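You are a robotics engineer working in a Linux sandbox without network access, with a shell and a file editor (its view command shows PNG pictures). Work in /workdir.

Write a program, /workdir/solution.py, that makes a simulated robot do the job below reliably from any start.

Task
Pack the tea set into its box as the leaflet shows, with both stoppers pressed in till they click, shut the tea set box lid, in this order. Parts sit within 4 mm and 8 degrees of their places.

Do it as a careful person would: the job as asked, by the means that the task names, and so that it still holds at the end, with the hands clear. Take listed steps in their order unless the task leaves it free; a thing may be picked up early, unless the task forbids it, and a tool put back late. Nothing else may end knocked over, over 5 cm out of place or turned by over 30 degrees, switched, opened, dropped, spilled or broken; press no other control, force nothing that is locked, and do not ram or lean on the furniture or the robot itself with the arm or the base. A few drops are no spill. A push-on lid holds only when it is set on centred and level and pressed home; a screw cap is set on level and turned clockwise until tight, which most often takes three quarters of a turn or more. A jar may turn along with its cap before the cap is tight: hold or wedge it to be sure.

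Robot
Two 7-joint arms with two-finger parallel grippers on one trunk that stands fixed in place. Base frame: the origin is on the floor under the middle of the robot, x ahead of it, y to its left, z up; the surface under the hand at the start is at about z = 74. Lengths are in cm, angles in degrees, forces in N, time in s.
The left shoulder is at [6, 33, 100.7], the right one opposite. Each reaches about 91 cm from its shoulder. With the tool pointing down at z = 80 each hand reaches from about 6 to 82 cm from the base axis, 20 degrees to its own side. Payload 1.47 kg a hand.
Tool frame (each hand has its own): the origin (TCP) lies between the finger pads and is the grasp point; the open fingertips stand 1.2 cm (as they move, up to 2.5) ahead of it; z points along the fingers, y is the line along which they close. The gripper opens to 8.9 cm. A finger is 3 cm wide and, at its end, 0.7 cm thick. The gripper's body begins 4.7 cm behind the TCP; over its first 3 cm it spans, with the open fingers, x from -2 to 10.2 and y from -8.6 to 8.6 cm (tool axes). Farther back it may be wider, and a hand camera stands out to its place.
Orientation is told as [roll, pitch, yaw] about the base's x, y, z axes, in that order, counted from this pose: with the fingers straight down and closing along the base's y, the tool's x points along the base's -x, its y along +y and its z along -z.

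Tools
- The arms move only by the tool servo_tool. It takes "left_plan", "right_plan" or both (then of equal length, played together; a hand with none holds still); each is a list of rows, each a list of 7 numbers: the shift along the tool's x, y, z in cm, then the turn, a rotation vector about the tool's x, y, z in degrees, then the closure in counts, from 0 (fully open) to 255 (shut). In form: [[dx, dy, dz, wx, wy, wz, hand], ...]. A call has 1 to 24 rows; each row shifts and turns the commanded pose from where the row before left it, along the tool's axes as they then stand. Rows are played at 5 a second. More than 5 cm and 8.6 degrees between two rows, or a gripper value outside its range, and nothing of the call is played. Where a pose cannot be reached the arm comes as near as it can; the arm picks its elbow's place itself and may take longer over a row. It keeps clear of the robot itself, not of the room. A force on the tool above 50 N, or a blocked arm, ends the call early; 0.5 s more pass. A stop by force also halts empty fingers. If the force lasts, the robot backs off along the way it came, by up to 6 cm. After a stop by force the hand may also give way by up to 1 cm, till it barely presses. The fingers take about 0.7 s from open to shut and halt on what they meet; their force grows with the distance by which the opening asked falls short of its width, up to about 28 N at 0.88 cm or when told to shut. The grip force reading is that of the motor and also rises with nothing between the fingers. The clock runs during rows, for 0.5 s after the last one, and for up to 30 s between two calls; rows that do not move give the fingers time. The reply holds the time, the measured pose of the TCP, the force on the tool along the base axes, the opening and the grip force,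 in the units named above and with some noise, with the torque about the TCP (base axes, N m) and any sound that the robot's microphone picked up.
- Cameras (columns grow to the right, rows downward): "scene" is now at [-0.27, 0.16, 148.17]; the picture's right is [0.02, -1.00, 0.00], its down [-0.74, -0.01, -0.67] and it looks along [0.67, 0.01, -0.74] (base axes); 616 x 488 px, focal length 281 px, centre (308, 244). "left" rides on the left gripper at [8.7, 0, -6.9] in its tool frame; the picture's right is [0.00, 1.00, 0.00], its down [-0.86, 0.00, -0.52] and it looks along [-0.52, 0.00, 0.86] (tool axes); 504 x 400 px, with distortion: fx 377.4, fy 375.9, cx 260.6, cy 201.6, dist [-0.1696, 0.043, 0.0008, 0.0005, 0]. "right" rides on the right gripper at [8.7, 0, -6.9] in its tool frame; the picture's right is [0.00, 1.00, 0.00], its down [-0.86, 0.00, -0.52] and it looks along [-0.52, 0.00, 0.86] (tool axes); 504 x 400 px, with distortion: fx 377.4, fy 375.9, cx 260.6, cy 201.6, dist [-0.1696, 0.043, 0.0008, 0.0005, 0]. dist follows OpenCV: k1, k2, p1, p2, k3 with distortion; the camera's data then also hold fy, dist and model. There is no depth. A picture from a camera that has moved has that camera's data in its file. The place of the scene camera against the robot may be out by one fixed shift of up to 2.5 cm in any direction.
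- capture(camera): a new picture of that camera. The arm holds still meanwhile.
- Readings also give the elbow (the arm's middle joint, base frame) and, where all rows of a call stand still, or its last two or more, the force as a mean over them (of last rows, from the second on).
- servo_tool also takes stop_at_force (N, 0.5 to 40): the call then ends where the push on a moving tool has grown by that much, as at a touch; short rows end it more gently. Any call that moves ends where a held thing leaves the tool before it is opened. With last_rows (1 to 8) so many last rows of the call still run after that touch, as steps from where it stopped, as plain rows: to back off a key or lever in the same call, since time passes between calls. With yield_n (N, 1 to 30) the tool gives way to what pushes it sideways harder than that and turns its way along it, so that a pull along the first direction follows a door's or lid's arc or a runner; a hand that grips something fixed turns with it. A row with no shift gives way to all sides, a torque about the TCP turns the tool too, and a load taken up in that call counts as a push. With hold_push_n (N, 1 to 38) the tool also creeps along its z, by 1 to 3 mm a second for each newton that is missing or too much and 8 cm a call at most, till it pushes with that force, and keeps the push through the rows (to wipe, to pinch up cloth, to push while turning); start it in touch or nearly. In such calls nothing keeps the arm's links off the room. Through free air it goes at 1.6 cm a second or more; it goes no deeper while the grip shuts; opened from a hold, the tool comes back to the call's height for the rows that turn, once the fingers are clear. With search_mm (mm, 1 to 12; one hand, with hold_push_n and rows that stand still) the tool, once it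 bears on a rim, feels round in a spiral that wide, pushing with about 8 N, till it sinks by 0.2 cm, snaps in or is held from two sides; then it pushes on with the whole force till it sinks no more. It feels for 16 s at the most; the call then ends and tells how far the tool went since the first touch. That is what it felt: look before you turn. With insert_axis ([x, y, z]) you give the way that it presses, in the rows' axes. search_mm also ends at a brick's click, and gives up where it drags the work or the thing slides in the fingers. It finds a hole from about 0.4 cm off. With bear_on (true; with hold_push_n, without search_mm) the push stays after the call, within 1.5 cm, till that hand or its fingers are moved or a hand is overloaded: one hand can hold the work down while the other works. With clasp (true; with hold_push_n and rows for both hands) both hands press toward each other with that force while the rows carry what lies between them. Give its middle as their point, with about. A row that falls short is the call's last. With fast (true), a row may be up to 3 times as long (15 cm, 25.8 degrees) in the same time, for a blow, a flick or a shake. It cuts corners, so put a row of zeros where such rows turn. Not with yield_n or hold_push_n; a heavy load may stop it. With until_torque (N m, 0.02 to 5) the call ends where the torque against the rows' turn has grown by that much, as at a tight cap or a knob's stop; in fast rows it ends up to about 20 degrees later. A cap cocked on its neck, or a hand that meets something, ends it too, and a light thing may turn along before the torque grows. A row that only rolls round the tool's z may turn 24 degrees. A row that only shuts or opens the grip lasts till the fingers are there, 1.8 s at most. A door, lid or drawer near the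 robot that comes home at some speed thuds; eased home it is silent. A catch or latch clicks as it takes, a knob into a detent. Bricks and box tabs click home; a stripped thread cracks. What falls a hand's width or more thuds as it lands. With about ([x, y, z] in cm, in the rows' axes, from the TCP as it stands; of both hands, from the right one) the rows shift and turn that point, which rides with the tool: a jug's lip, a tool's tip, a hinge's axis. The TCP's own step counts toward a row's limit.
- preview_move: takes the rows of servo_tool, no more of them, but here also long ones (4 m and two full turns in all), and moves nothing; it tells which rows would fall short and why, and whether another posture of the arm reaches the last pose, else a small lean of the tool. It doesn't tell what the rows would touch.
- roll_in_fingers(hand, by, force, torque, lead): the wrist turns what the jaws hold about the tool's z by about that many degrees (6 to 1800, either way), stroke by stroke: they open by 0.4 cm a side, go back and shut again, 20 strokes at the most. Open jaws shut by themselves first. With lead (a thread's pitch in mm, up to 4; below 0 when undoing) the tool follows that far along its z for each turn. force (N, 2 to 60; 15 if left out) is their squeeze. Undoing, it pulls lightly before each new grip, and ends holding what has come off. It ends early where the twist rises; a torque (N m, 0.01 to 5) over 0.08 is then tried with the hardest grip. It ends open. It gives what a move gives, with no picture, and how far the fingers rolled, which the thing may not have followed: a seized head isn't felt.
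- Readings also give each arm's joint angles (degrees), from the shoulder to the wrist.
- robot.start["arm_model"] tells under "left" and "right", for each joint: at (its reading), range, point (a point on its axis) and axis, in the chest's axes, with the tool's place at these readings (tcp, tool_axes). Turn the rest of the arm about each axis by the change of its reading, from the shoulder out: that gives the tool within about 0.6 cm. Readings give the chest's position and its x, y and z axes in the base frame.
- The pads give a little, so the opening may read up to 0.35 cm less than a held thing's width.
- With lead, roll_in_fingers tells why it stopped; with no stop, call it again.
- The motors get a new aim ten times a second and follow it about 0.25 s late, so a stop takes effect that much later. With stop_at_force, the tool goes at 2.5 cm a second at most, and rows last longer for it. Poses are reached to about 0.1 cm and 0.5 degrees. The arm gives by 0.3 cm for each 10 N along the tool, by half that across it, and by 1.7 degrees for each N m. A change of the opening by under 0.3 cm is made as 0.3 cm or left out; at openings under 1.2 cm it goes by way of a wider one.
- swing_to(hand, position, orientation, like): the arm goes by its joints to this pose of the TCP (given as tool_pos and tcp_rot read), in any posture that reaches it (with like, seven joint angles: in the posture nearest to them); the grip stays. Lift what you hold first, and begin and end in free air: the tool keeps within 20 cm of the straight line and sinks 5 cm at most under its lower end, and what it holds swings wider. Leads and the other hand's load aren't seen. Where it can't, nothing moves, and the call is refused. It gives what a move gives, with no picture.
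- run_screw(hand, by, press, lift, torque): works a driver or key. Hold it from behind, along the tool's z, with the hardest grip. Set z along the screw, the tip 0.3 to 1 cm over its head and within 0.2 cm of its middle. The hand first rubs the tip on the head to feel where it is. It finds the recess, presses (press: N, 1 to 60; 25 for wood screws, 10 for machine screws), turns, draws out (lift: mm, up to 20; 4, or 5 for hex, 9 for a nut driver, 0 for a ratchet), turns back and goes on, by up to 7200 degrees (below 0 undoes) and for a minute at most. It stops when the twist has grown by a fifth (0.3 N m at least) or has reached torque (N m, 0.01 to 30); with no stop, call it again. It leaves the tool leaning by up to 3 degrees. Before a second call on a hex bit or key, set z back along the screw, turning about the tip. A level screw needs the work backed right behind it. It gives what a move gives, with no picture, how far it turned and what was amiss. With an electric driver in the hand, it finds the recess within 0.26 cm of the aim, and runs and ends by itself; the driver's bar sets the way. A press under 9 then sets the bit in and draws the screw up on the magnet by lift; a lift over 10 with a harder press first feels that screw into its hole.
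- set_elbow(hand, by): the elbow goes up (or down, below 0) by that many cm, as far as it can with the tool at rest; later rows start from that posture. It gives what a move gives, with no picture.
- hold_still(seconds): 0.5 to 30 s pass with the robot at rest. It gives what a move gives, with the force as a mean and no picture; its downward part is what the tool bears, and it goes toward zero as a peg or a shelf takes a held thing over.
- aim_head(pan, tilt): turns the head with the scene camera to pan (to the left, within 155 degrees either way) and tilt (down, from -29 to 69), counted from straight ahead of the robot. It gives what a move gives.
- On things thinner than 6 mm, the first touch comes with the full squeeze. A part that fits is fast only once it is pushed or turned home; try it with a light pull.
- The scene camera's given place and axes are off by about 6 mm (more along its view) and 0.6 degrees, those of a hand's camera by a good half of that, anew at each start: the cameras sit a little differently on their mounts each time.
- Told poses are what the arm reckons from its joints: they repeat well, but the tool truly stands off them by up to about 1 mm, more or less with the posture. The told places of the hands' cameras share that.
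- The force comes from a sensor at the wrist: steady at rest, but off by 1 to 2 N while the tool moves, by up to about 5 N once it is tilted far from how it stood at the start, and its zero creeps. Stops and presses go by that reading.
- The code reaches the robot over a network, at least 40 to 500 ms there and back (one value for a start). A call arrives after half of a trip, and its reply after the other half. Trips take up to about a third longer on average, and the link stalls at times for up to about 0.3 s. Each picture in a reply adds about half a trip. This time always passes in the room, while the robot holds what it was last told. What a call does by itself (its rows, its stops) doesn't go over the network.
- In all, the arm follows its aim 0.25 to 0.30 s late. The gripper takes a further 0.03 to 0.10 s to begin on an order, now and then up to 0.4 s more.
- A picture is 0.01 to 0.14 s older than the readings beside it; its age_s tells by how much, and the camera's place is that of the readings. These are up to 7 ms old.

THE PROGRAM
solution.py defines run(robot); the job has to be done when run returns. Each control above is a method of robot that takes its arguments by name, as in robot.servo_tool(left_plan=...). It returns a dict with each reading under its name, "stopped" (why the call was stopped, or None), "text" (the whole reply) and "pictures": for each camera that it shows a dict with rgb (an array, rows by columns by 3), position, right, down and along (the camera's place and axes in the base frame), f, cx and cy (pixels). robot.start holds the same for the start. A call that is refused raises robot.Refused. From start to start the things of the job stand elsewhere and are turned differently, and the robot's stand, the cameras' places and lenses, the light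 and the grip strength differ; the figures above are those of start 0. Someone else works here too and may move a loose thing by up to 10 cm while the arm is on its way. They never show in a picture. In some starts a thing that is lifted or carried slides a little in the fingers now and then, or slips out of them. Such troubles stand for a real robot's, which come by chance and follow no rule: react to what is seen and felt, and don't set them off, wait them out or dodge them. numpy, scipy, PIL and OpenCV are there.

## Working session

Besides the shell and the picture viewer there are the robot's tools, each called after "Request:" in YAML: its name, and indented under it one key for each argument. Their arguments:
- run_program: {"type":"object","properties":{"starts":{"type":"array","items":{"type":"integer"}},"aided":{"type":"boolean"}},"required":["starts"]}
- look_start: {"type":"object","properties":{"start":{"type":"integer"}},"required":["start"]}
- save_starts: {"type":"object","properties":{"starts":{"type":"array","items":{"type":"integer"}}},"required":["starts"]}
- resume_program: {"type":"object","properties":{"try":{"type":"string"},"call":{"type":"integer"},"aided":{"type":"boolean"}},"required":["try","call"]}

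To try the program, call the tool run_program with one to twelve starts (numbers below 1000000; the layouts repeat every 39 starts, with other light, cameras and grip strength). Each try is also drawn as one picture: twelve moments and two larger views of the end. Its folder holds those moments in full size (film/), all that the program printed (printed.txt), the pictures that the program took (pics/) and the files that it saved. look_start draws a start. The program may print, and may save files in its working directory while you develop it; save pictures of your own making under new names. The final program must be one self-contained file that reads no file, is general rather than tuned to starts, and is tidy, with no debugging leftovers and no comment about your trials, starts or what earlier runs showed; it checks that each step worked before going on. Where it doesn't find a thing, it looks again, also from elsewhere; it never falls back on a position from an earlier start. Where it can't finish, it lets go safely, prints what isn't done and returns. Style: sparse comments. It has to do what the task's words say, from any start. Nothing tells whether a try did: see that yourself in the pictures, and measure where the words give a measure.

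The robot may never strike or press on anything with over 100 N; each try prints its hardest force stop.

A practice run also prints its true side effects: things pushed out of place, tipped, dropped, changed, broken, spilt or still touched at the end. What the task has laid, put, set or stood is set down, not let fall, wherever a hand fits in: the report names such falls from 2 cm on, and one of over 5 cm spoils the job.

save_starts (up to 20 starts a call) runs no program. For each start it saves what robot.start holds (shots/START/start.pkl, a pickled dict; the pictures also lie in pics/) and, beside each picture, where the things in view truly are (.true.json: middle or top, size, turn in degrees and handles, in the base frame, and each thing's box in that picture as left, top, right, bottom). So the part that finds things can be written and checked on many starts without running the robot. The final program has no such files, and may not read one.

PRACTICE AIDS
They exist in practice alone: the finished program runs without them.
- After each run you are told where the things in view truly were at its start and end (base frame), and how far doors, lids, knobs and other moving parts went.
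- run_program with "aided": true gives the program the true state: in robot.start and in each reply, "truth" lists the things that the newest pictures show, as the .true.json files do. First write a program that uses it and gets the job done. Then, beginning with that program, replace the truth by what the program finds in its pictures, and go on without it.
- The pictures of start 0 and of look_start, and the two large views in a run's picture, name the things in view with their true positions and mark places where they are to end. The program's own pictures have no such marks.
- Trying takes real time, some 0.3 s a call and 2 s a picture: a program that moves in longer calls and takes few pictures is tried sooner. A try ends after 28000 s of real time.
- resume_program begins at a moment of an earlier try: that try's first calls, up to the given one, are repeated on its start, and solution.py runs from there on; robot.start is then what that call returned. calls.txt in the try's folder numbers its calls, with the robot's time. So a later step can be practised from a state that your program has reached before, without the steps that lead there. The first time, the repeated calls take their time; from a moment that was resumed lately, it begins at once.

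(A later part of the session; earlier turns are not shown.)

```bash
cd /workdir/dev && cat > t2.py <<'EOF'
from pics import *
P=pics('018')
K={k.name:k for k in KINDS}
eyes={}
for side,idx in (('left',range(3,7)),('right',range(7,11))):
    vs=[mkview(P[i],np.zeros(6)) for i in idx]
    eyes[side],B=fit_mount(vs,P[11]['box'])
ims=[]
for i in (27,28,170,169):
    p=P[i];v=mkview(p,eyes[p['side']]);c=Canvas(p,1.6)
    c.dots(v.project(apply(B,BOX_EDGES[:,0])),(255,0,0))
    if p['load']:
        k=K[p['load'][0]];T=p['tool']@p['load'][1]
        c.dots(v.project(apply(T,silhouette(v,k,T)[:,0])),(0,255,0))
    b=finger_balls(p['opening'])
    ims.append(c.out((i,p['side'],p['who'][-3])))
sheet(ims,2)
EOF
python3 t2.py; grep -n "reach_for" /workdir/runs/018_start2/trace.txt | head -3; sed -n '/^68 /,/^100 /p' /workdir/runs/018_start2/trace.txt | cut -c1-220
```

```text
101:67 173 l reach_for>travel>park>go 12 [ 28.23  48.05 111.94] [  -0.1   10.1 -170.2] F [-0.2 -0.1  0.1] o 8.87 0.1 J [-26 -48  -7 133  -1  86 -22] E [-2  4  0] 
102:68 174 r reach_for>travel>go>grip 1 [ 28.04 -48.   111.93] [ -0.2  10.1 170. ] F [0.4 0.1 0.1] o 6.68 0.1 J [-31 -48  -4 133   1  86 -24] E [-2 -2  0] 
103:69 177 r pack>reach_for>travel>go 10 [ 39.39 -27.22  82.86] [  0.    0.  120.1] F [0.2 0.  0.2] o 6.68 0.0 J [-41 -17  53 154  22  39  54] E [-1  7 -1] 
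68 174 r reach_for>travel>go>grip 1 [ 28.04 -48.   111.93] [ -0.2  10.1 170. ] F [0.4 0.1 0.1] o 6.68 0.1 J [-31 -48  -4 133   1  86 -24] E [-2 -2  0] 
69 177 r pack>reach_for>travel>go 10 [ 39.39 -27.22  82.86] [  0.    0.  120.1] F [0.2 0.  0.2] o 6.68 0.0 J [-41 -17  53 154  22  39  54] E [-1  7 -1] 
70 PIC 27 right pack>reach_for>look>look
    judge [('white caddy', 0.57, [-0.39, -0.61])]
  ## reach_for ('white caddy', array([ 39.07, -27.81,  74.  ]), 0, 'right', array([ 39.07, -27.81,  78.9 , -60.  ,   0.  ]), array([ 52.89, -15.2 ,  79.7 , -60.82,   0.  ]), np.float64(0.0))
71 179 r fill>pack>take>line 2 [ 39.15 -27.82  81.92] [  0.   -0.1 120.1] F [0.1 0.1 0.1] o 6.68 0.1 J [-42 -15  53 155  21  37  53] E [-1  6 -1] 
72 182 r fill>pack>take>line 7 [ 39.01 -27.81  78.89] [  0.1  -0.1 119.6] F [0.2 0.2 0.3] o 6.68 0.0 J [-46  -7  58 156  13  28  60] E [-1  3  0] 
73 183 r fill>pack>take>grip 1 [ 39.02 -27.82  78.92] [  0.1  -0.1 119.6] F [0.  0.3 0.7] o 5.33 22.8 J [-46  -8  57 156  13  28  60] E [0 3 0] 
74 184 r fill>pack>take>line 4 [ 39.07 -27.77  82.88] [  0.    0.  120.1] F [ 0.   0.  -0.8] o 5.33 22.4 J [-42 -18  53 154  23  39  52] E [-1  7 -1] 
75 187 r fill>pack>go 10 [ 52.87 -15.2   83.63] [  0.1   0.3 119.5] F [ 0.1  0.1 -0.7] o 5.33 27.3 J [-30  26  54 118 -28  49 101] E [ 3 -9 -2] 
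76 PIC 28 right put>sight_load>look>look
    sight_load white caddy agree 0.64 d [ 0.05 -0.16  0.03] rot [ 0.08 -1.81  0.  ]
    refit_box box agree 0.16 d [ 0.08 -0.26  0.03] rot [ 0.    0.   -0.09]
77 189 r fill>pack>put>line 2 [ 53.15 -15.18  82.79] [  0.1  -2.  118.8] F [ 0.2  0.2 -0.3] o 5.33 27.3 J [-31  29  55 118 -29  49 101] E [  4 -10  -2] 
78 190 r fill>pack>put>line 1 [ 52.98 -15.24  82.75] [ -0.3  -1.6 119.4] F [ 0.1  0.1 -0.7] o 5.33 27.8 J [-31  28  55 119 -29  48 101] E [  4 -10  -2] 
79 192 r fill>pack>put>line 13 [ 53.01 -15.29  81.62] [  0.2  -1.9 119.4] F [-0.1 -0.2 -0.1] o 5.33 28.1 J [-30  30  53 118 -30  47 102] E [  4 -10  -2] stopped in row 6 (right hand): the force on the tool changed by as 
80 194 r fill>pack>put>line 3 [ 53.13 -15.11  83.79] [  0.   -1.9 118.9] F [ 0.1  0.3 -0.8] o 5.33 27.7 J [-31  27  55 118 -27  50 100] E [ 4 -9 -2] 
81 PIC 29 right put>sight_load>look>look
    sight_load white caddy agree 0.93 d [-0.   -0.06  0.2 ] rot [-0.15  2.51  0.  ]
    refit_box box agree 0.30 d [ 0.11 -0.21  0.01] rot [0.   0.   0.04]
82 196 r fill>pack>put>line 2 [ 52.95 -15.    82.55] [ -0.1   0.5 119.2] F [ 0.3  0.6 -0.6] o 5.33 27.4 J [-28  28  53 119 -30  48 103] E [ 4 -9 -2] 
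83 197 r fill>pack>put>line 1 [ 53.09 -15.02  82.49] [ -0.2   0.5 119.2] F [ 0.1  0.3 -0.7] o 5.33 28.2 J [-28  28  52 118 -31  48 103] E [ 4 -9 -2] 
84 198 r fill>pack>put>line 12 [ 53.04 -15.03  81.89] [ -0.1   0.5 119.2] F [-0.1 -0.2  0.1] o 5.33 27.7 J [-28  28  52 119 -31  47 104] E [ 4 -9 -2] stopped in row 4 (right hand): the force on the tool changed by as muc
85 200 r fill>pack>put>line 2 [ 52.98 -14.96  83.5 ] [  0.5   0.7 119.2] F [ 0.1  0.1 -0.7] o 5.33 27.2 J [-28  27  53 118 -29  50 102] E [ 4 -9 -2] 
86 PIC 30 right put>sight_load>look>look
    sight_load white caddy agree 0.90 d [-0.01 -0.02  0.04] rot [-0.56  1.22 -0.  ]
    refit_box box agree 0.22 d [ 0.08 -0.2   0.01] rot [ 0.    0.   -0.03]
87 201 r fill>pack>put>line 2 [ 53.07 -14.89  82.46] [  0.    1.7 119.1] F [ 0.1  0.1 -0.9] o 5.33 27.7 J [-27  27  51 118 -31  48 104] E [ 4 -9 -2] 
88 202 r fill>pack>put>line 1 [ 52.96 -14.84  82.56] [ -0.1   1.7 119.1] F [ 0.1  0.3 -0.7] o 5.33 27.5 J [-27  27  52 119 -31  48 104] E [ 4 -9 -2] 
89 204 r fill>pack>put>line 13 [ 53.02 -14.97  81.88] [  0.    1.7 119.1] F [-0.5 -0.3  0.1] o 5.33 27.8 J [-26  28  50 119 -32  47 105] E [ 4 -9 -2] stopped in row 5 (right hand): the force on the tool changed by as muc
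90 206 r fill>pack>put>line 2 [ 52.95 -14.82  83.43] [  0.2   2.1 119.2] F [ 0.2  0.1 -1. ] o 5.33 27.4 J [-27  26  52 118 -30  49 104] E [ 4 -8 -2] 
!! the white caddy does not go into its place; looking again
91 207 r recover>grip 1 [ 52.95 -14.81  83.53] [  0.2   2.1 119.2] F [ 0.2  0.  -0.2] o 8.87 0.1 J [-27  26  52 118 -30  49 103] E [ 4 -8 -2] 
92 210 r find>survey>travel>go 7 [ 45.9  -28.83  98.53] [ -0.4  31.  144.3] F [ 0.9 -0.4 -0.3] o 8.87 0.0 J [-25 -36  38 150  -1  37  48] E [-3 11 -2] 
93 PIC 31 right find>survey>look>look
  ## note missing white caddy,black caddy | extra 
94 215 r find>survey>travel>go 15 [ 75.12 -17.65  98.66] [  0.2  15.2 170.1] F [ 0.6 -0.1  0.4] o 8.87 0.1 J [ -4  42  32  62 -31  68  37] E [ 2 -4 -1] 
95 PIC 32 right find>survey>look>look
  ## note missing white caddy,black caddy | extra 
96 220 r find>survey>travel>go 17 [ 28.81 -37.25  93.73] [   0.1   60.2 -131.9] F [1.9 0.4 1.1] o 8.87 0.0 J [ -25  -57  -44  174   26   66 -111] E [-16  -8  -6] 
97 PIC 33 right find>survey>look>look
  ## note missing white caddy,black caddy | extra 
98 224 r find>survey>travel>go 9 [ 59.07 -51.23  96.82] [  -0.1   44.6 -145.9] F [1.6 0.3 1.1] o 8.87 0.0 J [  15   11  -49  117   65   56 -106] E [2 3 0] 
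99 PIC 34 right find>survey>look>look
  ## note missing white caddy,black caddy | extra 
100 228 r survey>travel>park>go 9 [ 27.96 -47.94 111.98] [  0.1  10.2 169.9] F [0.6 0.5 0. ] o 8.87 0.0 J [-18 -50 -11 133  -6  86 -16] E [-4 -6  0] 
```

View /workdir/dev/v.png

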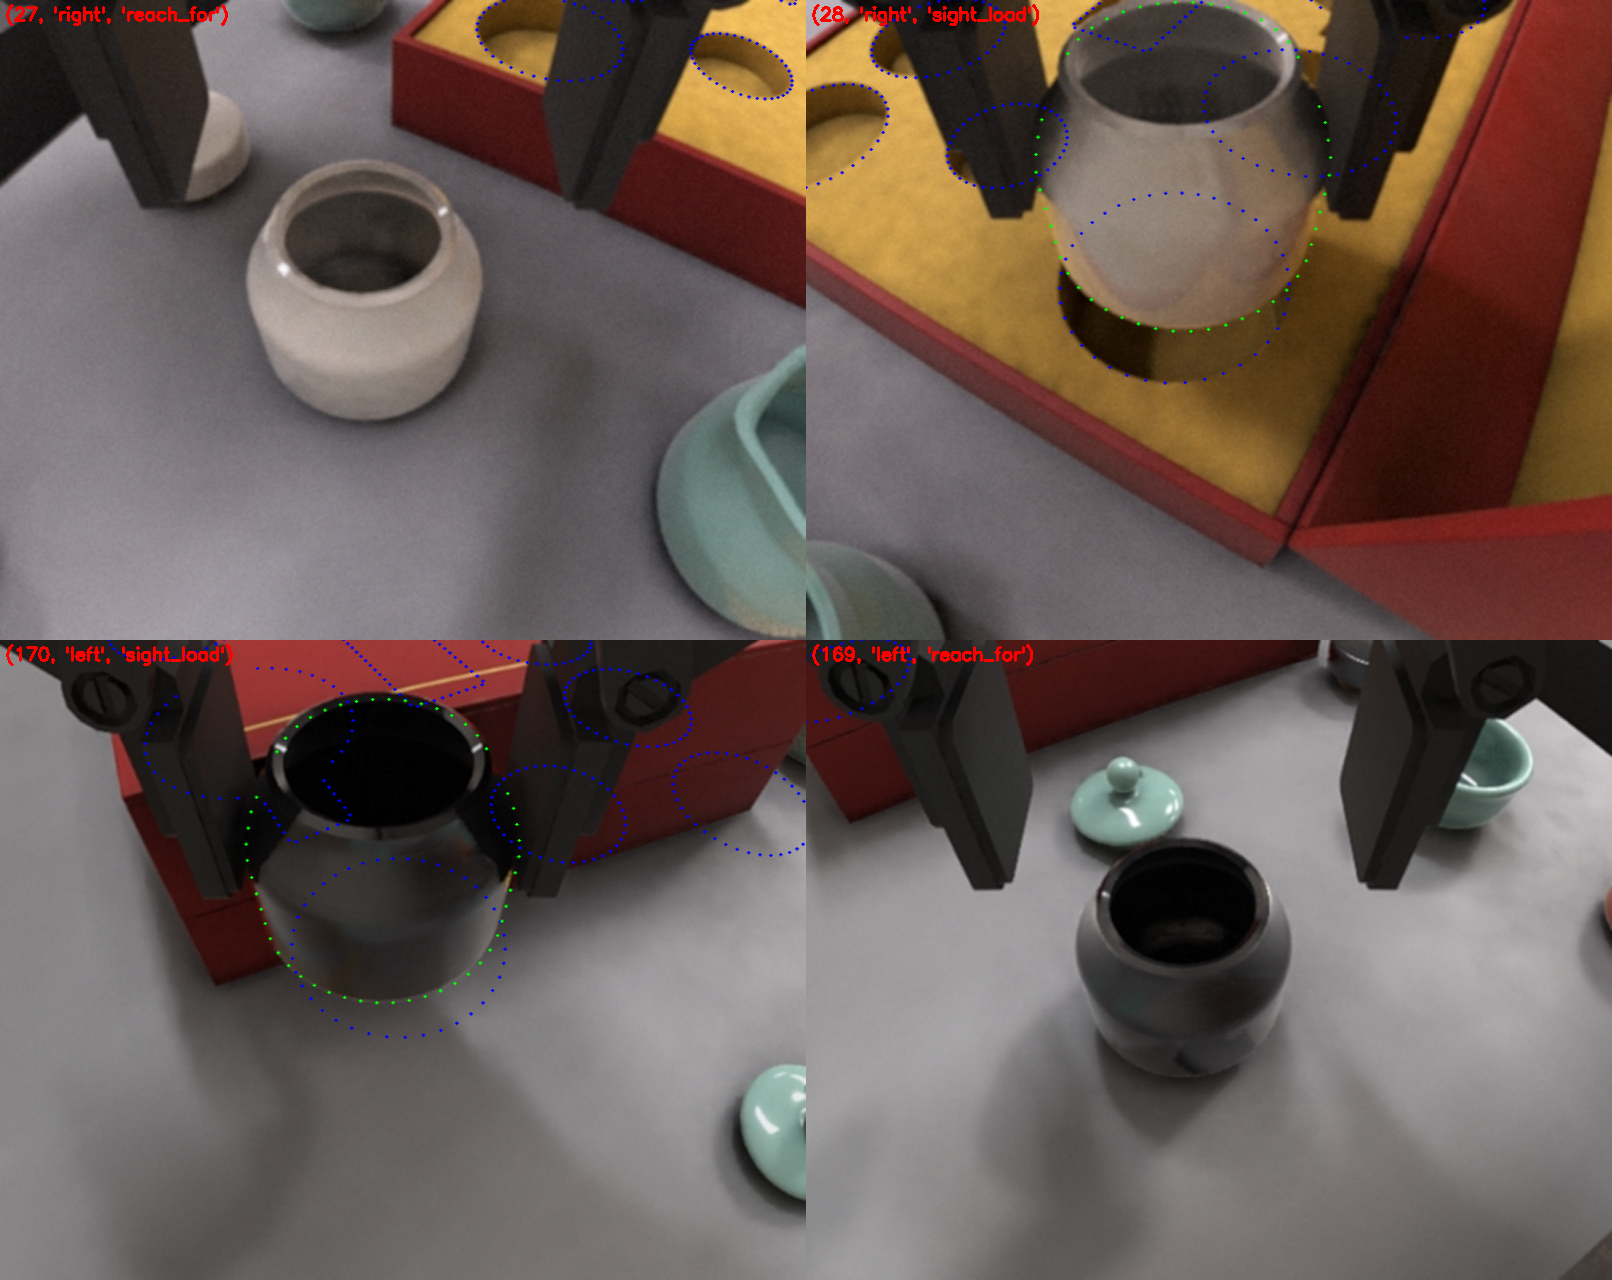

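```bash
cd /workdir && grep -n -i "lid" runs/018_start2/trace.txt | grep -v "note" | cut -c1-250 | head -12; cat dev/tlid.py
```

```text
169:116 269 l take_lid>travel>park>go 11 [ 28.    48.14 111.95] [   0.3   10.3 -170.3] F [ 0.  -0.2  0.1] o 8.87 0.1 J [ 116   50 -167  132   18   90  -44] E [ 7 -6 -1] 
170:117 274 l take_lid>travel>park>swing 0 [ 28.01  48.01 112.04] [   0.     9.9 -170. ] F [-0.4  0.1 -0.2] o 8.87 0.0 J [-37 -48  -1 132   4  86 -27] E [0 1 0] 
171:118 275 r take_lid>travel>go>grip 1 [ 27.98 -47.99 112.01] [  0.2  10.  170.1] F [0.7 0.  0.1] o 4.81 0.0 J [-37 -48  -1 132   4  86 -28] E [ 0 -1  0] 
172:119 279 r lid_held>take_lid>travel>go 14 [ 62.27  -1.57 104.3 ] [ -0.2  35.9 179.1] F [ 1.9 -0.2  0.3] o 4.81 0.1 J [-86 -29 109 102  14  36  25] E [-6 10 -3] 
173:120 281 r find>lid_held>take_lid>line 8 [ 64.28  -1.71 101.36] [ -0.2  35.9 179.1] F [ 1.6 -0.3  0.5] o 4.81 0.1 J [-93 -32 115 101  18  33  23] E [-6 10 -3] 
174:121 283 r find>lid_held>take_lid>grip 1 [ 64.28  -1.75 101.56] [ -0.2  36.2 179.1] F [ 0.7 -0.5  3.3] o 3.2 11.5 J [-93 -32 114 101  17  33  23] E [-6 10 -3] 
175:122 288 r fill>find>lid_held>swing_lid 24 [38.86 -1.33 94.08] [  0.3  36.  179.2] F [ 3.  -0.8 -1.1] o 3.2 10.7 J [-21 -40  74 145  19  27  41] E [-14  12  -6] 
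176:123 290 r fill>find>lid_held>swing_lid 7 [36.42 -1.19 91.29] [ -0.2  36.5 178.9] F [-1.1 -0.7  1.2] o 3.2 10.6 J [-19 -41  78 149  22  24  45] E [-16  11  -7] stopped in row 5 (right hand): the force on the tool passed its limit at 50 N (the read
177:!! swinging the lid was stopped: stopped in row 5 (right hand): the force on the tool passed its limit at 50 N (the readings are from after the stop); the commanded pose is now the measured one; looking again
193:134 314 l take_lid>travel>park>go 21 [ 27.76  47.87 112.04] [  -0.1   10.2 -170. ] F [-0.3  0.1 -0.1] o 8.87 0.0 J [-38 -48   0 133   4  87 -28] E [0 0 0] 
194:135 316 r lid_held>take_lid>travel>go 3 [32.27 -1.25 89.59] [ -0.2  43.8 179. ] F [ 3.5 -0.4 -0.7] o 3.2 10.9 J [-11 -51  83 155  24  21  54] E [-21  10 -11] 
195:136 317 r take_lid>travel>go>grip 1 [32.21 -1.21 89.65] [ -0.2  43.7 179. ] F [ 2.1 -0.4  0.4] o 4.75 0.0 J [-11 -51  83 155  24  21  54] E [-21  10 -11] heard: thud 
from tplan import *
for s in map(int,sys.argv[1:]) if sys.argv[1:] else range(39):
    w,arms,pl=setup(s);t0=time.time();w.parts=[];R=pl.shutting()
    if len(R)!=1 or abs(R[0][0].stance[1]-.5)>.1: print(s,*[(g.arm.side,a,np.array(g.anchor),g.stance,g.tilts[[0,3,6,9]],round(float(g.cost),1)) for g,a in R],'%.1fs'%(time.time()-t0))
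```

```bash
cd /workdir && cat runs/015_start27/solution.py | tail -50; tail -30 runs/015_start27/printed.txt | cut -c1-200; ls runs/018_start2/film
```

```text
    r=b.st; print(tag,r['clock'],r[h+'_tool_pos'],r[h+'_tcp_rot'],r[h+'_joint angles'],r[h+'_wrist_force'],r[h+'_opening'],r['stopped'])
def swing(b,K,h,p,yaw,tilt=0,pref=0.):
    R=tool_rot(yaw,tilt); k=K[h]; P=np.array([p],float)
    q,e=k.ik(P,R[None],k.seed(P,R[None]),25,np.radians(pref))
    print('want',p,yaw,tilt,np.degrees(q[0]),e)
    try:
        b.st=b.r.swing_to(hand=h,position=list(map(float,p)),orientation=list(map(float,rpy_of(R))),like=list(map(float,np.degrees(q[0]))))
    except b.r.Refused as e: print('refused',e)
    show(b,h,'got')
    return R
def cap(b,h,tag):
    r=b.cap(h); LOG.append((tag,h,{k:v for k,v in b.st.items() if k.startswith(h)},r['pictures'][h]))
TIP=lambda w:np.interp(w,[0,1.88,3.68,5.4,7.2,8.88],[2.45,2.52,2.45,2.21,1.8,1.21])
CNT=lambda w:float(np.clip(255*(1-w/8.88),0,255))
def view(b,K,o,tgt,d,yaw,tilt,tag):
    R=tool_rot(yaw,tilt); cam=np.array(tgt)-R@np.array([-.517,0,.856])*d
    swing(b,K,o,cam-R@np.array([8.7,0,-6.9]),yaw,tilt); cap(b,o,tag)
def extra(r): return [l[:40] for l in r['text'].split('\n') if not l.startswith(('left','right','chest','head','clock'))]
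def run(robot):
    global print
    import builtins
    b=B(robot); K={h:Kin(robot.start,h) for h in ('left','right')}
    P=builtins.print; print=lambda *a:None
    swing(b,K,'right',[35,-45,115],180); swing(b,K,'left',[35,35,115],180)
    robot.aim_head(pan=140,tilt=0); robot.capture(camera='scene');robot.capture(camera='left')
    h='left';hinge=np.array([55.0,8.5,77.7]);v=np.array([np.cos(np.radians(4)),np.sin(np.radians(4)),0]);Z=np.array([0,0,1.])
    def pt(a,rho,n): 
        a=np.radians(a);return hinge+rho*(-np.cos(a)*v+np.sin(a)*Z)+n*(np.sin(a)*v+np.cos(a)*Z)
    def state():
        r=b.cap('right');return [t['now'] for t in r['truth'] if 'now' in t and 'tea' in t['name']]
    def pose(a,d):
        R=tool_rot(184,90-a-d);dd=np.radians(d)
        return pt(a,22.7,.3)+R@[-1.6*np.sign(d),0,-2.48],R
    swing(b,K,'right',[50,-25,106],90,-40)
    p,R=pose(108,-40);swing(b,K,h,p-4*R[:,2],184,22)
    a=108
    for a1,d in ((72,-40),(62,-40),(52,20),(42,20),(30,40),(15,50)):
        p,R=pose(a,d);er=pt(a,1,0)-hinge
        b.move(h,p+4*er,R,grip=CNT(5));b.move(h,p,R,step=1,stop_at_force=4)
        b.move(h,p,R,grip=CNT(2.9));P('grip',b.st['left_opening'],b.st['left_grip_force'],b.st['left_wrist_force'])
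        F=[]
        for a in np.linspace(a,a1,4)[1:]:
            b.move(h,*pose(a,d),step=.5);F.append(b.st['left_wrist_force']+extra(b.st))
            if np.linalg.norm(b.st['left_wrist_force'])>15: P(F);return
        s0=state();p,R=pose(a,d);b.move(h,p+4*(pt(a,1,0)-hinge),R,grip=CNT(5),step=1);e=extra(b.st);S=[]
        for i in range(4):
            S+=state();r=robot.hold_still(seconds=1);S+=extra(r)
        P(a1,F,s0,e,S);a=state()[0]
        if a<5: break
        if a>100: b.move(h,[55,8.5,108],R)
grip 3.19 13.7 [-0.9, 0.1, -5.5]
72 [[-0.1, -1.0, -4.8], [1.0, -1.0, -4.8], [1.6, 0.1, -4.2]] [73.3] [] [108.0, 108.0, 108.0, 108.0]
grip 3.19 10.8 [-0.9, -1.3, 2.3]
62 [[0.9, -1.4, 3.9], [-0.4, -1.5, 5.9], [-2.7, -0.2, 5.0]] [61.8] ['heard: thud'] [-0.0, -0.0, -0.0, -0.0]
00_0s.png
01_48s.png
02_102s.png
03_150s.png
04_232s.png
05_327s.png
06_511s.png
07_704s.png
08_879s.png
09_1030s.png
10_1268s.png
11_1443s.png
```

```bash
cd /workdir && ls runs/004_start0/pics runs/005_start0/pics runs/002_start1/pics | head -80; cat runs/004_start0/calls.txt | head -30 | cut -c1-160
```

```text
runs/002_start1/pics:
000_left.json
000_left.png
000_right.json
000_right.png
000_scene.json
000_scene.png

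runs/004_start0/pics:
000_left.json
000_left.png
000_right.json
000_right.png
000_scene.json
000_scene.png
002_right.json
002_right.png
004_right.json
004_right.png
007_right.json
007_right.png
009_right.json
009_right.png
014_scene.json
014_scene.png

runs/005_start0/pics:
000_left.json
000_left.png
000_right.json
000_right.png
000_scene.json
000_scene.png
004_right.json
004_right.png
006_right.json
006_right.png
009_right.json
009_right.png
011_right.json
011_right.png
014_right.json
014_right.png
018_right.json
018_right.png
020_right.json
020_right.png
022_right.json
022_right.png
025_right.json
025_right.png
027_right.json
027_right.png
029_right.json
029_right.png
032_right.json
032_right.png
037_left.json
037_left.png
040_left.json
040_left.png
042_left.json
042_left.png
045_left.json
045_left.png
047_left.json
047_left.png
049_left.json
049_left.png
053_left.json
053_left.png
055_left.json
055_left.png
058_left.json
058_left.png
060_left.json
060_left.png
1 1.9 s servo_tool
2 2.1 s capture
3 4.2 s servo_tool
4 4.5 s capture
5 6.0 s servo_tool
6 6.3 s capture
7 8.8 s servo_tool
8 9.1 s capture
9 11.4 s servo_tool
10 13.2 s servo_tool
11 15.8 s servo_tool
12 16.1 s capture
13 16.4 s preview_move
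```

```bash
cd /workdir && python3 dev/mk.py 004 2 1.5 0:4
```

```text
5
```

View /workdir/dev/v.png

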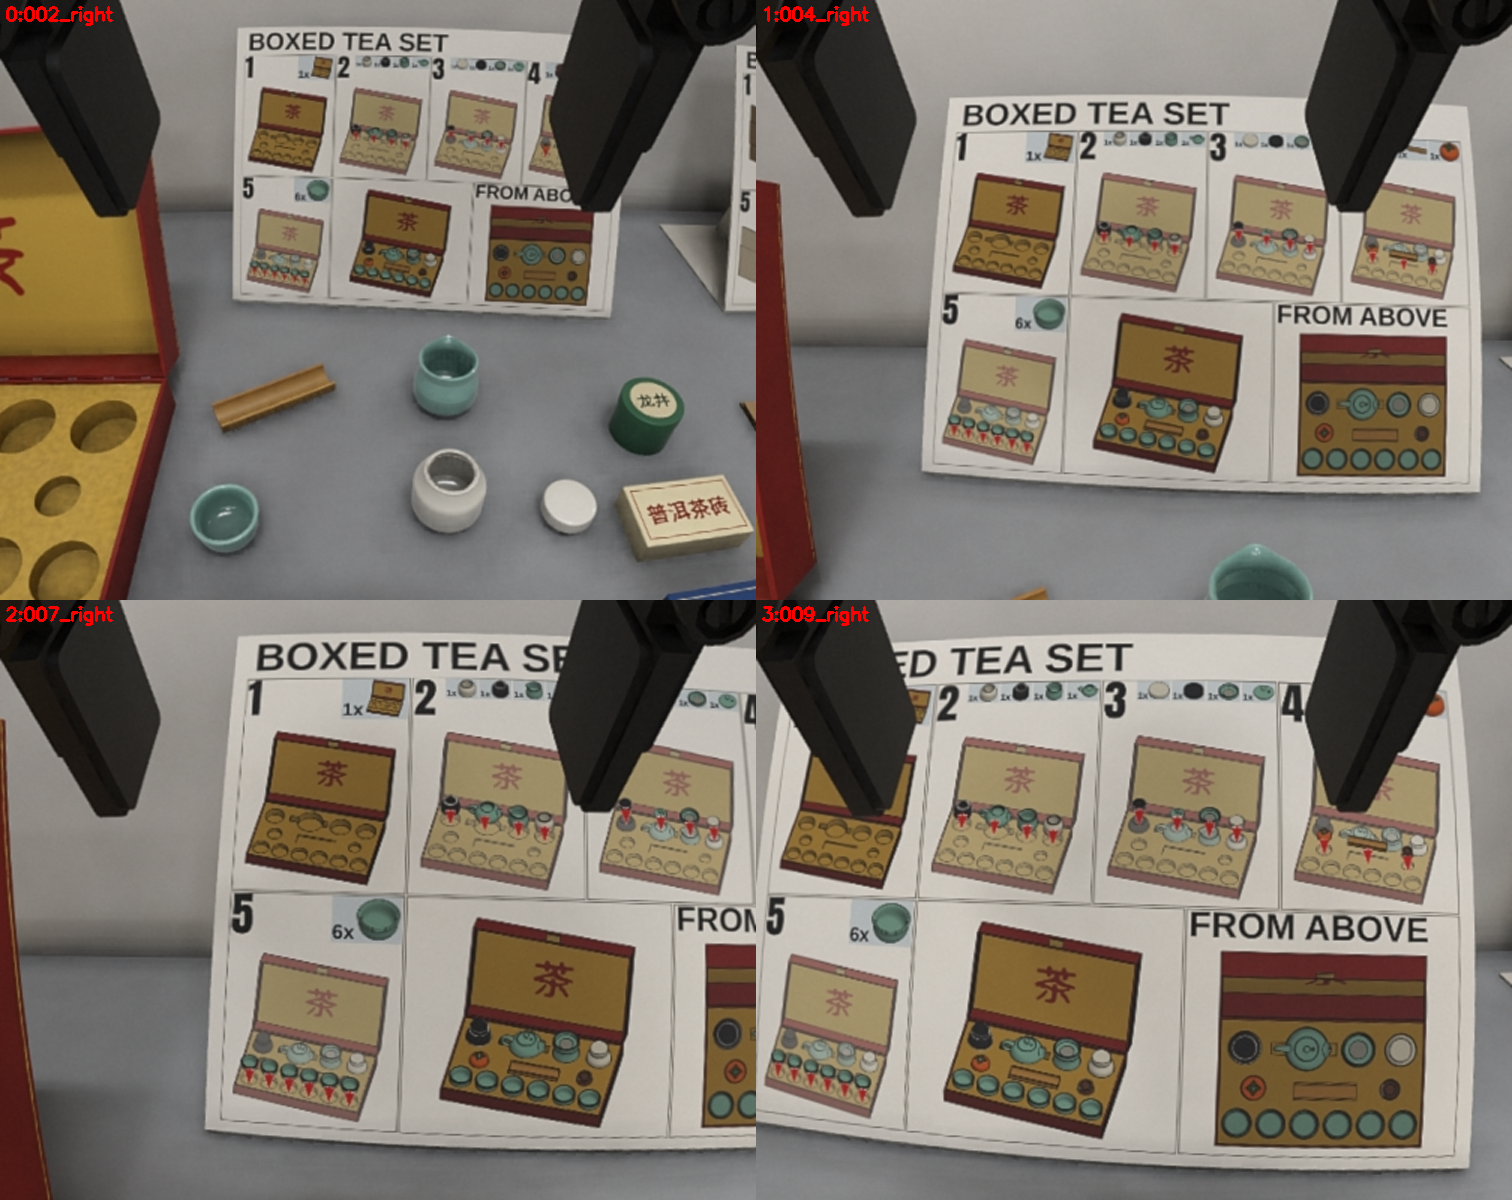

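```bash
cd /workdir && python3 - <<'EOF'
import re
def sub(f,a,b,n=1):
    s=open(f).read(); assert s.count(a)>=1,(f,a); open(f,'w').write(s.replace(a,b,n))
def cut(f,a,b,new):
    s=open(f).read(); i=s.index(a); j=s.index(b,i) if b else len(s); open(f,'w').write(s[:i]+new+s[j:])
B='src/b_arm.py'
cut(B,'    def balls(self, q):',None,'''    def balls(self, q):
        """Balls along the upper arm, forearm and wrist."""
        points = self.forward(q)[2]
        share = np.linspace(0, 1, 8)[:, None]
        centres = np.concatenate([points[:, None, 1] + share[3:] * (points[:, None, 3] - points[:, None, 1]),
                                  points[:, None, 3] + share[1:] * (points[:, None, 5] - points[:, None, 3])], 1)
        return centres, np.full(centres.shape[1], 6.5)

    def sweep(self, a, b):
        """Joint angles and tool poses on a swing from one (joints, pose) to another."""
        count = 2 + int(norm((b[0] - a[0]) * [70, 70, 50, 55, 30, 30, 14]) / 1.5)
        share = np.linspace(0, 1, count)[:, None]
        q = a[0] + share * (b[0] - a[0])
        tcp, R = self.forward(q)[:2]
        poses = np.tile(np.eye(4), (count, 1, 1))
        poses[:, :3, :3] = R
        poses[:, :3, 3] = tcp + (1 - share) * (a[1][:3, 3] - tcp[0]) + share * (b[1][:3, 3] - tcp[-1])
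        return q, poses


class Arm:
    def __init__(self, robot, side):
        self.robot, self.side, self.reading = robot, side, robot.start
        self.chain = Chain(robot.start, side)
        self.home = np.array([28, 48 * SIDES[side], 112, 10 * SIDES[side], 10.0])
        self.aimed, self.opening, self.load = self.pose, OPEN, None
        self.eye, self.balance, self.wide_view = np.zeros(6), np.zeros(2), None

    def read(self, name):
        return np.array(self.reading[f'{self.side}_{name}'], float)

    @property
    def pose(self):
        T = frame(self.read('tool_pos'))
        T[:3, :3] = Rotation.from_euler('xyz', self.read('tcp_rot'), degrees=True).as_matrix() @ DOWN
        return T

    @property
    def state(self):
        T = self.pose
        return self.chain.unwound([*T[:3, 3], bearing(T[:2, 1]) + 90, np.degrees(np.arctan2(T[2, 0], -T[2, 2]))])

    @property
    def posture(self):
        return np.radians(self.read('joint angles')), self.pose

    def posture_at(self, state):
        return self.chain.solve(state[None])[0][0], tool_frame(state)

    def balls(self, posture):
        """The room that the arm takes up."""
        links, radii = self.chain.balls(posture[0][None])
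        hand = np.r_[BODY_BALLS, [(0, y, -2, 4) for y in (-2.5, 2.5)]]
        return np.r_[np.c_[links[0], radii + 1.5], np.c_[apply(posture[1], hand[:, :3]), hand[:, 3] + 1.5]]

    def swing(self, posture):
        """Move by the joints, or in rows along the same path. Gives the reason if the move was stopped."""
        joints, T = posture
        try:
            self.reading = self.robot.swing_to(
                hand=self.side, position=T[:3, 3].tolist(), like=np.degrees(joints).tolist(),
                orientation=Rotation.from_matrix(T[:3, :3] @ DOWN).as_euler('xyz', degrees=True).tolist())
        except self.robot.Refused:
            return self.follow(np.r_[self.chain.sweep(self.posture, posture)[1][1:], [T]])
        self.aimed = self.pose if self.reading['stopped'] else T
        return self.reading['stopped']

    def play(self, rows, **options):
        closure = float(np.clip(255 * (1 - self.opening / OPEN), 0, 255))
        plan = [[*map(float, row), closure] for row in rows]
        self.reading = self.robot.servo_tool(**{f'{self.side}_plan': plan}, **options)
        if self.reading['stopped']:
            self.aimed = self.pose
        return self.reading['stopped']

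    def follow(self, poses, **options):
        """Move through the poses. Gives the reason if the move was stopped."""
        for first in range(0, len(poses), 23):
            rows = []
            for goal in poses[first:first + 23]:
                row = twist(inverse(self.aimed) @ goal)
                rows.append(row / max(1, norm(row[:3]) / 4.9, norm(row[3:]) / 8.5))
                self.aimed = self.aimed @ frame(rows[-1][:3], rows[-1][3:])
            if stopped := self.play(rows + [np.zeros(6)], **options):
                return stopped
            if norm(twist(inverse(self.aimed) @ self.pose) * [1, 1, 1, 0.2, 0.2, 0.2]) > 0.6:
                self.aimed = self.pose
        return None

    def line(self, goal, step=1.0, **options):
        return self.follow(tool_frame(between(self.state, self.chain.unwound(goal), step, 4)), **options)

    def align(self, goal):
        """Come to rest exactly at the goal."""
        for _ in range(2):
            if stopped := self.line(goal):
                return stopped
            if norm(twist(inverse(self.aimed) @ self.pose) * [1, 1, 1, 0.1, 0.1, 0.1]) < 0.05:
                break
            self.play(np.zeros((1, 6)))
            self.aimed = self.pose
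        return None

    def grip(self, opening):
        if abs(opening - self.opening) > 0.01:
            self.opening = opening
            self.play(np.zeros((1, 6)))

    def heard(self, sound):
        return any(line.startswith('heard') and sound in line for line in self.reading['text'].splitlines())

    def look(self):
        view = View(self.robot.capture(camera=self.side)['pictures'][self.side], self.balance)
        view.mount(self.eye)
        balls = finger_balls(float(self.read('opening')))
        view.cover_balls(apply(self.pose, balls[:, :3]), balls[:, 3] + 0.15)
        return view
''')
sub('src/a_models.py','def yaw_of(T):','''def twist(T):
    return np.r_[T[:3, 3], Rotation.from_matrix(T[:3, :3]).as_rotvec(degrees=True)]


def yaw_of(T):''')
F='src/f_plan.py'
cut(F,'class Planner:','    def waypoints','''class Planner:
    def __init__(self, world, arms):
        self.world, self.arms = world, arms
        self.parked = {arm: arm.balls(arm.posture_at(arm.home)) for arm in arms}
        self.holds = {}         # the arms that hold the lid, with the room they take up
        self.random = np.random.default_rng(0)

    def robot_balls(self, arm):
        return np.vstack([TRUNK] + [taken for other, taken in {**self.parked, **self.holds}.items() if other is not arm])

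    def hand_room(self, arm, poses, opening, load, ignore=None):
        balls = hand_balls(opening, load)
        return self.world.gaps(apply(poses, balls[:, :3]), balls[:, 3], self.robot_balls(arm), ignore)

    def link_room(self, arm, joints):
        return self.world.gaps(*arm.chain.balls(joints), self.robot_balls(arm)[len(TRUNK):]) - 1

    def room(self, arm, states, opening, load=None, ignore=None, least=0.0):
        """The clearance at each state, negative where it collides or is out of reach."""
        gap = self.hand_room(arm, tool_frame(states), opening, load, ignore)
        free = np.flatnonzero(gap > least)
        if len(free):
            joints, reached = arm.chain.solve(states[free])
            gap[free] = np.where(reached, np.minimum(gap[free], self.link_room(arm, joints)), -1)
        return gap

    def route(self, arm, goal):
        """Postures from where the arm is to the goal, with a free swing from each to the next."""
        ends = np.array([arm.state, arm.chain.unwound(goal)])
        stops = [arm.posture, arm.posture_at(ends[1])]

        def clearance(joints, poses):
            return np.minimum(self.hand_room(arm, poses, arm.opening, arm.load), self.link_room(arm, joints))

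        end_poses = np.array([stop[1] for stop in stops])
        slack = clearance(np.array([stop[0] for stop in stops]), end_poses) - 0.15

        def needed(poses):
            away = norm(((poses[:, None] - end_poses) * [4, 4, 4, 1]).reshape(len(poses), 2, 16))
            return np.minimum((slack + 0.15 * away).min(1), 1.5)

        def free(a, b):
            joints, poses = arm.chain.sweep(a, b)
            path = poses[:, :3, 3]
            return (norm(path - np.linspace(path[0], path[-1], len(path))).max() < 17
                    and path[:, 2].min() > min(path[0, 2], path[-1, 2]) - 4
                    and (clearance(joints, poses) > needed(poses)).all())

        if free(*stops):
            return stops[1:]
        for count in (150, 600):
            states = self.waypoints(ends, count, arm.load is not None)
            states = states[self.room(arm, states, arm.opening, arm.load) > needed(tool_frame(states))]
            nodes = stops + list(zip(arm.chain.solve(states)[0], tool_frame(states)) if len(states) else ())
            joints, places = np.array([node[0] for node in nodes]), np.r_[ends, states][:, :3]
            length = np.abs(joints[:, None] - joints).max(2) + 0.02 * norm(places[:, None] - places)
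            if arm.load:
                height = np.maximum(places[:, 2] - ends[0, 2] - 1, 0)
                length *= 1 + 0.1 * (height[:, None] + height)
            length += 0.8 * (length > 0)
            cost, known = length[0][:, None] + length + length[1], {}
            while len(known) < 2 * count and np.isfinite(cost.min()):
                i, j = np.unravel_index(cost.argmin(), cost.shape)
                for edge, blocked in (((0, i), i), ((j, 1), (slice(None), j)), ((i, j), (i, j))):
                    if edge not in known:
                        known[edge] = edge[0] == edge[1] or free(nodes[edge[0]], nodes[edge[1]])
                    if not known[edge]:
                        cost[blocked] = np.inf
                        break
                else:
                    return [nodes[k] for k in dict.fromkeys((i, j, 1)) if k]
        raise Mishap('no free way for the hand')

''')
cut(F,'    def paced','    def grips','')
sub(F,"TAB = [","TRUNK = np.array([(x, y, z, 8) for x, y in ((6, 33), (6, -33), (2, 0)) for z in (78, 88, 98)], float)\nTAB = [")
sub(F,"one.balls(first.state(self.world.box, angle))","first.balls(self.world.box, angle)")
sub(F,"\n\ndef pinch_states","""
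    def balls(self, box, angle):
        return self.arm.balls(self.arm.posture_at(self.state(box, angle)))


def pinch_states""")
E='src/e_world.py'
sub(E,"def gaps(self, centres, radii, ignore=None, others=None):","def gaps(self, centres, radii, others, ignore=None):")
sub(E,"""        for ball in () if others is None else others:
""","""        lower, upper = centres.min((0, 1)), centres.max((0, 1))
        for ball in others[norm(others[:, :3] - np.clip(others[:, :3], lower, upper)) < others[:, 3] + 10]:
""")
C='src/c_vision.py'
cut(C,'def fit_mount',None,'''def fit_mount(views, boxes):
    """How the camera sits on its hand, and the box's pose, from where several views have the box."""
    found = [find_edges(view, BOX_EDGES, box, 0.15, True) for view, box in zip(views, boxes)]
    start = frame([*boxes[-1][:2, 3], TABLE], yaw_of(boxes[-1]))

    def placed(x):
        for view in views:
            view.mount(x)
        return start @ frame((x[6], x[7], 0), x[8])

    def residuals(x):
        box = placed(x)
        return np.concatenate([misfit(view, box, edges) for view, edges in zip(views, found)])

    x = np.zeros(9)
    for softness in (30, 5, 1, 0.6):
        x = adjust(residuals, x, np.array([0.3] * 3 + [0.3] * 3 + [2, 2, 2]) * max(1, softness / 2), softness)
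    return x[:6], placed(x)
''')
G='src/g_job.py'
cut(G,'    def go(','    def travel','''    def go(self, arm, goal, opening=None):
        opening = opening or arm.opening
        arm.grip(min(opening, arm.opening))
        for posture in self.planner.route(arm, goal):
            stopped = arm.swing(posture)
            if stopped or norm(arm.pose[:3, 3] - posture[1][:3, 3]) > 1.5:
                raise Mishap(f'the {arm.side} hand did not arrive: {stopped}')
        arm.grip(opening)

    def park(self, arm):
        if norm(arm.state[:3] - arm.home[:3]) > 3:
            self.go(arm, arm.home)

''')
sub(G,"arm.swing(arm.home)","arm.swing(arm.posture_at(arm.home))")
sub(G,"world, views, headings = self.world, [], []","world, views, boxes, headings = self.world, [], [], []")
sub(G,"                views.append(view)\n","                views.append(view)\n                boxes.append(box)\n")
sub(G,"fit_mount(views, world.box)","fit_mount(views, boxes)")
s=open(G).read()
s=s.replace("grip.arm.balls(grip.state(world.box, angle))","grip.balls(world.box, angle)").replace("arm.balls(state)","arm.balls(arm.posture)").replace("arm.balls(arm.state)","arm.balls(arm.posture)")
s=s.replace("arm.follow(np.array([grip.state(world.box, a) for a in angles]))","arm.follow(tool_frame([grip.state(world.box, a) for a in angles]))")
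open(G,'w').write(s)
EOF
cat > dev/t1.py <<'EOF'
from pics import *
P=pics('018')
for side,idx in (('left',range(3,7)),('right',range(7,11))):
    vs=[mkview(P[i],np.zeros(6)) for i in idx]
    for v in vs: v.solids=box_solids(P[11]['box'],108)
    Bs=[find_pockets(v,P[i]['box'],4.5)[0] for v,i in zip(vs,idx)]
    eye,B=fit_mount(vs,Bs); print(side,eye,B[:3,3],yaw_of(B))
    for v in vs:
        f=find_edges(v,BOX_EDGES,B,0.15,True); r=misfit(v,B,f)
        B2,ag=fit(v,lambda _:BOX_EDGES,B,(1,1,1,0,0,2),(0.3,0.15),True)
        print('  n',len(r),'mean %.2f sd %.2f'%(r.mean(),r.std()),'| free',(B2-B)[:3,3])
    if side=='right':
      for i in (28,29,30):
        p=P[i];v=mkview(p,eye);v.solids=box_solids(B,108);v.paint(apply(p['tool']@p['load'][1],WHITE_CADDY.hull),v.covered,grow=3)
        B2,ag=fit(v,lambda _:BOX_EDGES,B,(0.3,0.3,0.08,0,0,0.3),(0.5,0.25,0.12),True);f=find_edges(v,BOX_EDGES,B2,0.12,True);print(i,ag,(B2-B)[:3,3],len(f[0]),f[3],np.median(misfit(v,B2,f)),np.sort(misfit(v,B2,f))[::5])
        if i==28:
            c=Canvas(p,2.5);c.im[cv2.resize(v.covered,None,fx=2.5,fy=2.5)>0]//=2;c.dots(v.project(apply(B2,BOX_EDGES[:,0])),(255,0,0));c.dots(f[1],(0,255,0),1.5);sheet([c.out()],1)
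EOF
cd dev; python3 t1.py
```

```text
left [-0.13  0.33 -0.27 -0.17 -0.14  0.04] [46.76 -1.59 74.  ] -90.76822583735543
  n 564 mean 0.24 sd 0.19 | free [-0.01 -0.   -0.03]
  n 432 mean 0.17 sd 0.24 | free [ 0.   -0.01  0.  ]
  n 546 mean 0.17 sd 0.21 | free [-0.01  0.   -0.01]
  n 380 mean 0.23 sd 0.31 | free [0.   0.01 0.01]
right [-0.18 -0.24  0.76  0.06 -0.47 -0.29] [46.74 -1.5  74.  ] -90.63224926161254
  n 564 mean 0.37 sd 0.31 | free [-0.01 -0.01 -0.01]
  n 491 mean 0.36 sd 0.26 | free [ 0.01  0.01 -0.01]
  n 562 mean 0.40 sd 0.28 | free [-0.01 -0.02 -0.04]
  n 427 mean 0.29 sd 0.33 | free [-0.01  0.01  0.01]
28 0.8292682926829268 [-0.03 -0.02  0.08] 38 41 0.1926488108911486 [-1.69 -0.16  0.07  0.15  0.22  0.26  0.36  0.81]
29 0.9322033898305084 [0.03 0.   0.03] 55 59 0.20600856380174765 [-0.47 -0.22 -0.05  0.04  0.12  0.17  0.21  0.43  0.56  0.74  0.9 ]
30 0.8260869565217391 [-0.01  0.    0.06] 41 46 0.23242042619511505 [-1.16 -0.08  0.08  0.14  0.23  0.31  0.47  0.63  1.16]
```

View /workdir/dev/v.png

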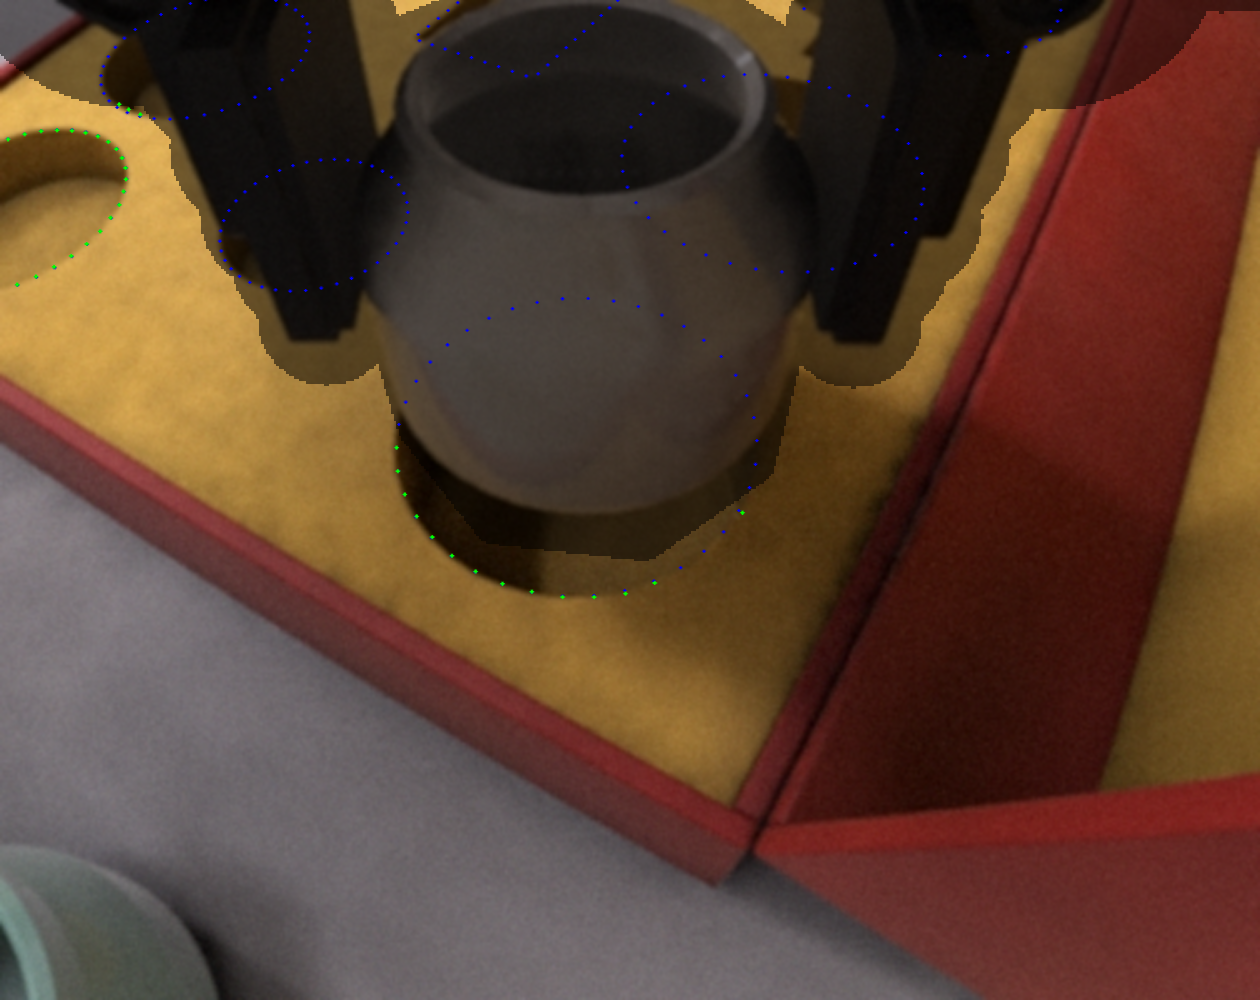

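```bash
cd /workdir/dev && cat > t3.py <<'EOF'
from pics import *
P=pics('018')
out={}
for side,idx in (('left',range(3,7)),('right',range(7,11))):
    vs=[mkview(P[i],np.zeros(6)) for i in idx]
    for v in vs: v.solids=box_solids(P[11]['box'],108)
    eye,B=fit_mount(vs,[find_pockets(v,P[i]['box'],4.5)[0] for v,i in zip(vs,idx)])
    for v in vs:
        c=apply(inverse(B),v.position)
        for name,(a,b) in dict(front=((17.8,-10.8),(-17.8,-10.8)),back=((-17.8,10.8),(17.8,10.8)),left=((-17.8,-10.8),(-17.8,10.8)),right=((17.8,10.8),(17.8,-10.8))).items():
            E=outline([(*a,FOAM),(*b,FOAM)],0.5,False)
            pts,px,n,_=find_edges(v,E,B,0.25,True)
            if len(pts)<10: continue
            k=1 if name in('front','back') else 0
            r=[np.median(apply(inverse(B),v.point_at(px,TABLE+z))[:,k]) for z in (FOAM,RIM)]
            print(side,name,len(pts),'cam %.1f'%c[k],'at foam %.2f at rim %.2f'%tuple(r))
EOF
python3 t3.py | sort -k2,2 -k5,5n
```

```text
right back 41 cam -13.1 at foam 10.90 at rim 10.47
left back 62 cam -9.2 at foam 10.80 at rim 10.60
left back 26 cam -6.8 at foam 10.82 at rim 10.54
right back 21 cam -6.5 at foam 10.87 at rim 10.56
left back 40 cam -0.7 at foam 10.81 at rim 10.63
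right back 72 cam 0.4 at foam 10.82 at rim 10.72
right back 72 cam 6.4 at foam 10.77 at rim 10.73
left back 69 cam 8.0 at foam 10.79 at rim 10.76
right front 50 cam -13.1 at foam -10.74 at rim -10.78
left front 72 cam -9.2 at foam -10.77 at rim -10.75
left front 33 cam -6.8 at foam -10.78 at rim -10.72
right front 64 cam -6.5 at foam -10.79 at rim -10.71
left front 35 cam -0.7 at foam -10.82 at rim -10.66
right front 72 cam 0.4 at foam -10.79 at rim -10.69
right front 62 cam 6.4 at foam -10.81 at rim -10.64
left front 72 cam 8.0 at foam -10.80 at rim -10.63
right left 44 cam -12.3 at foam -17.78 at rim -17.73
left left 29 cam -9.9 at foam -17.77 at rim -17.69
left left 42 cam -5.9 at foam -17.78 at rim -17.67
right left 44 cam -3.0 at foam -17.79 at rim -17.64
right right 44 cam -12.3 at foam 17.93 at rim 17.64
left right 28 cam -9.9 at foam 17.86 at rim 17.58
left right 29 cam -5.9 at foam 17.82 at rim 17.60
right right 43 cam -3.0 at foam 17.83 at rim 17.62
right right 17 cam 0.6 at foam 17.92 at rim 17.61
```

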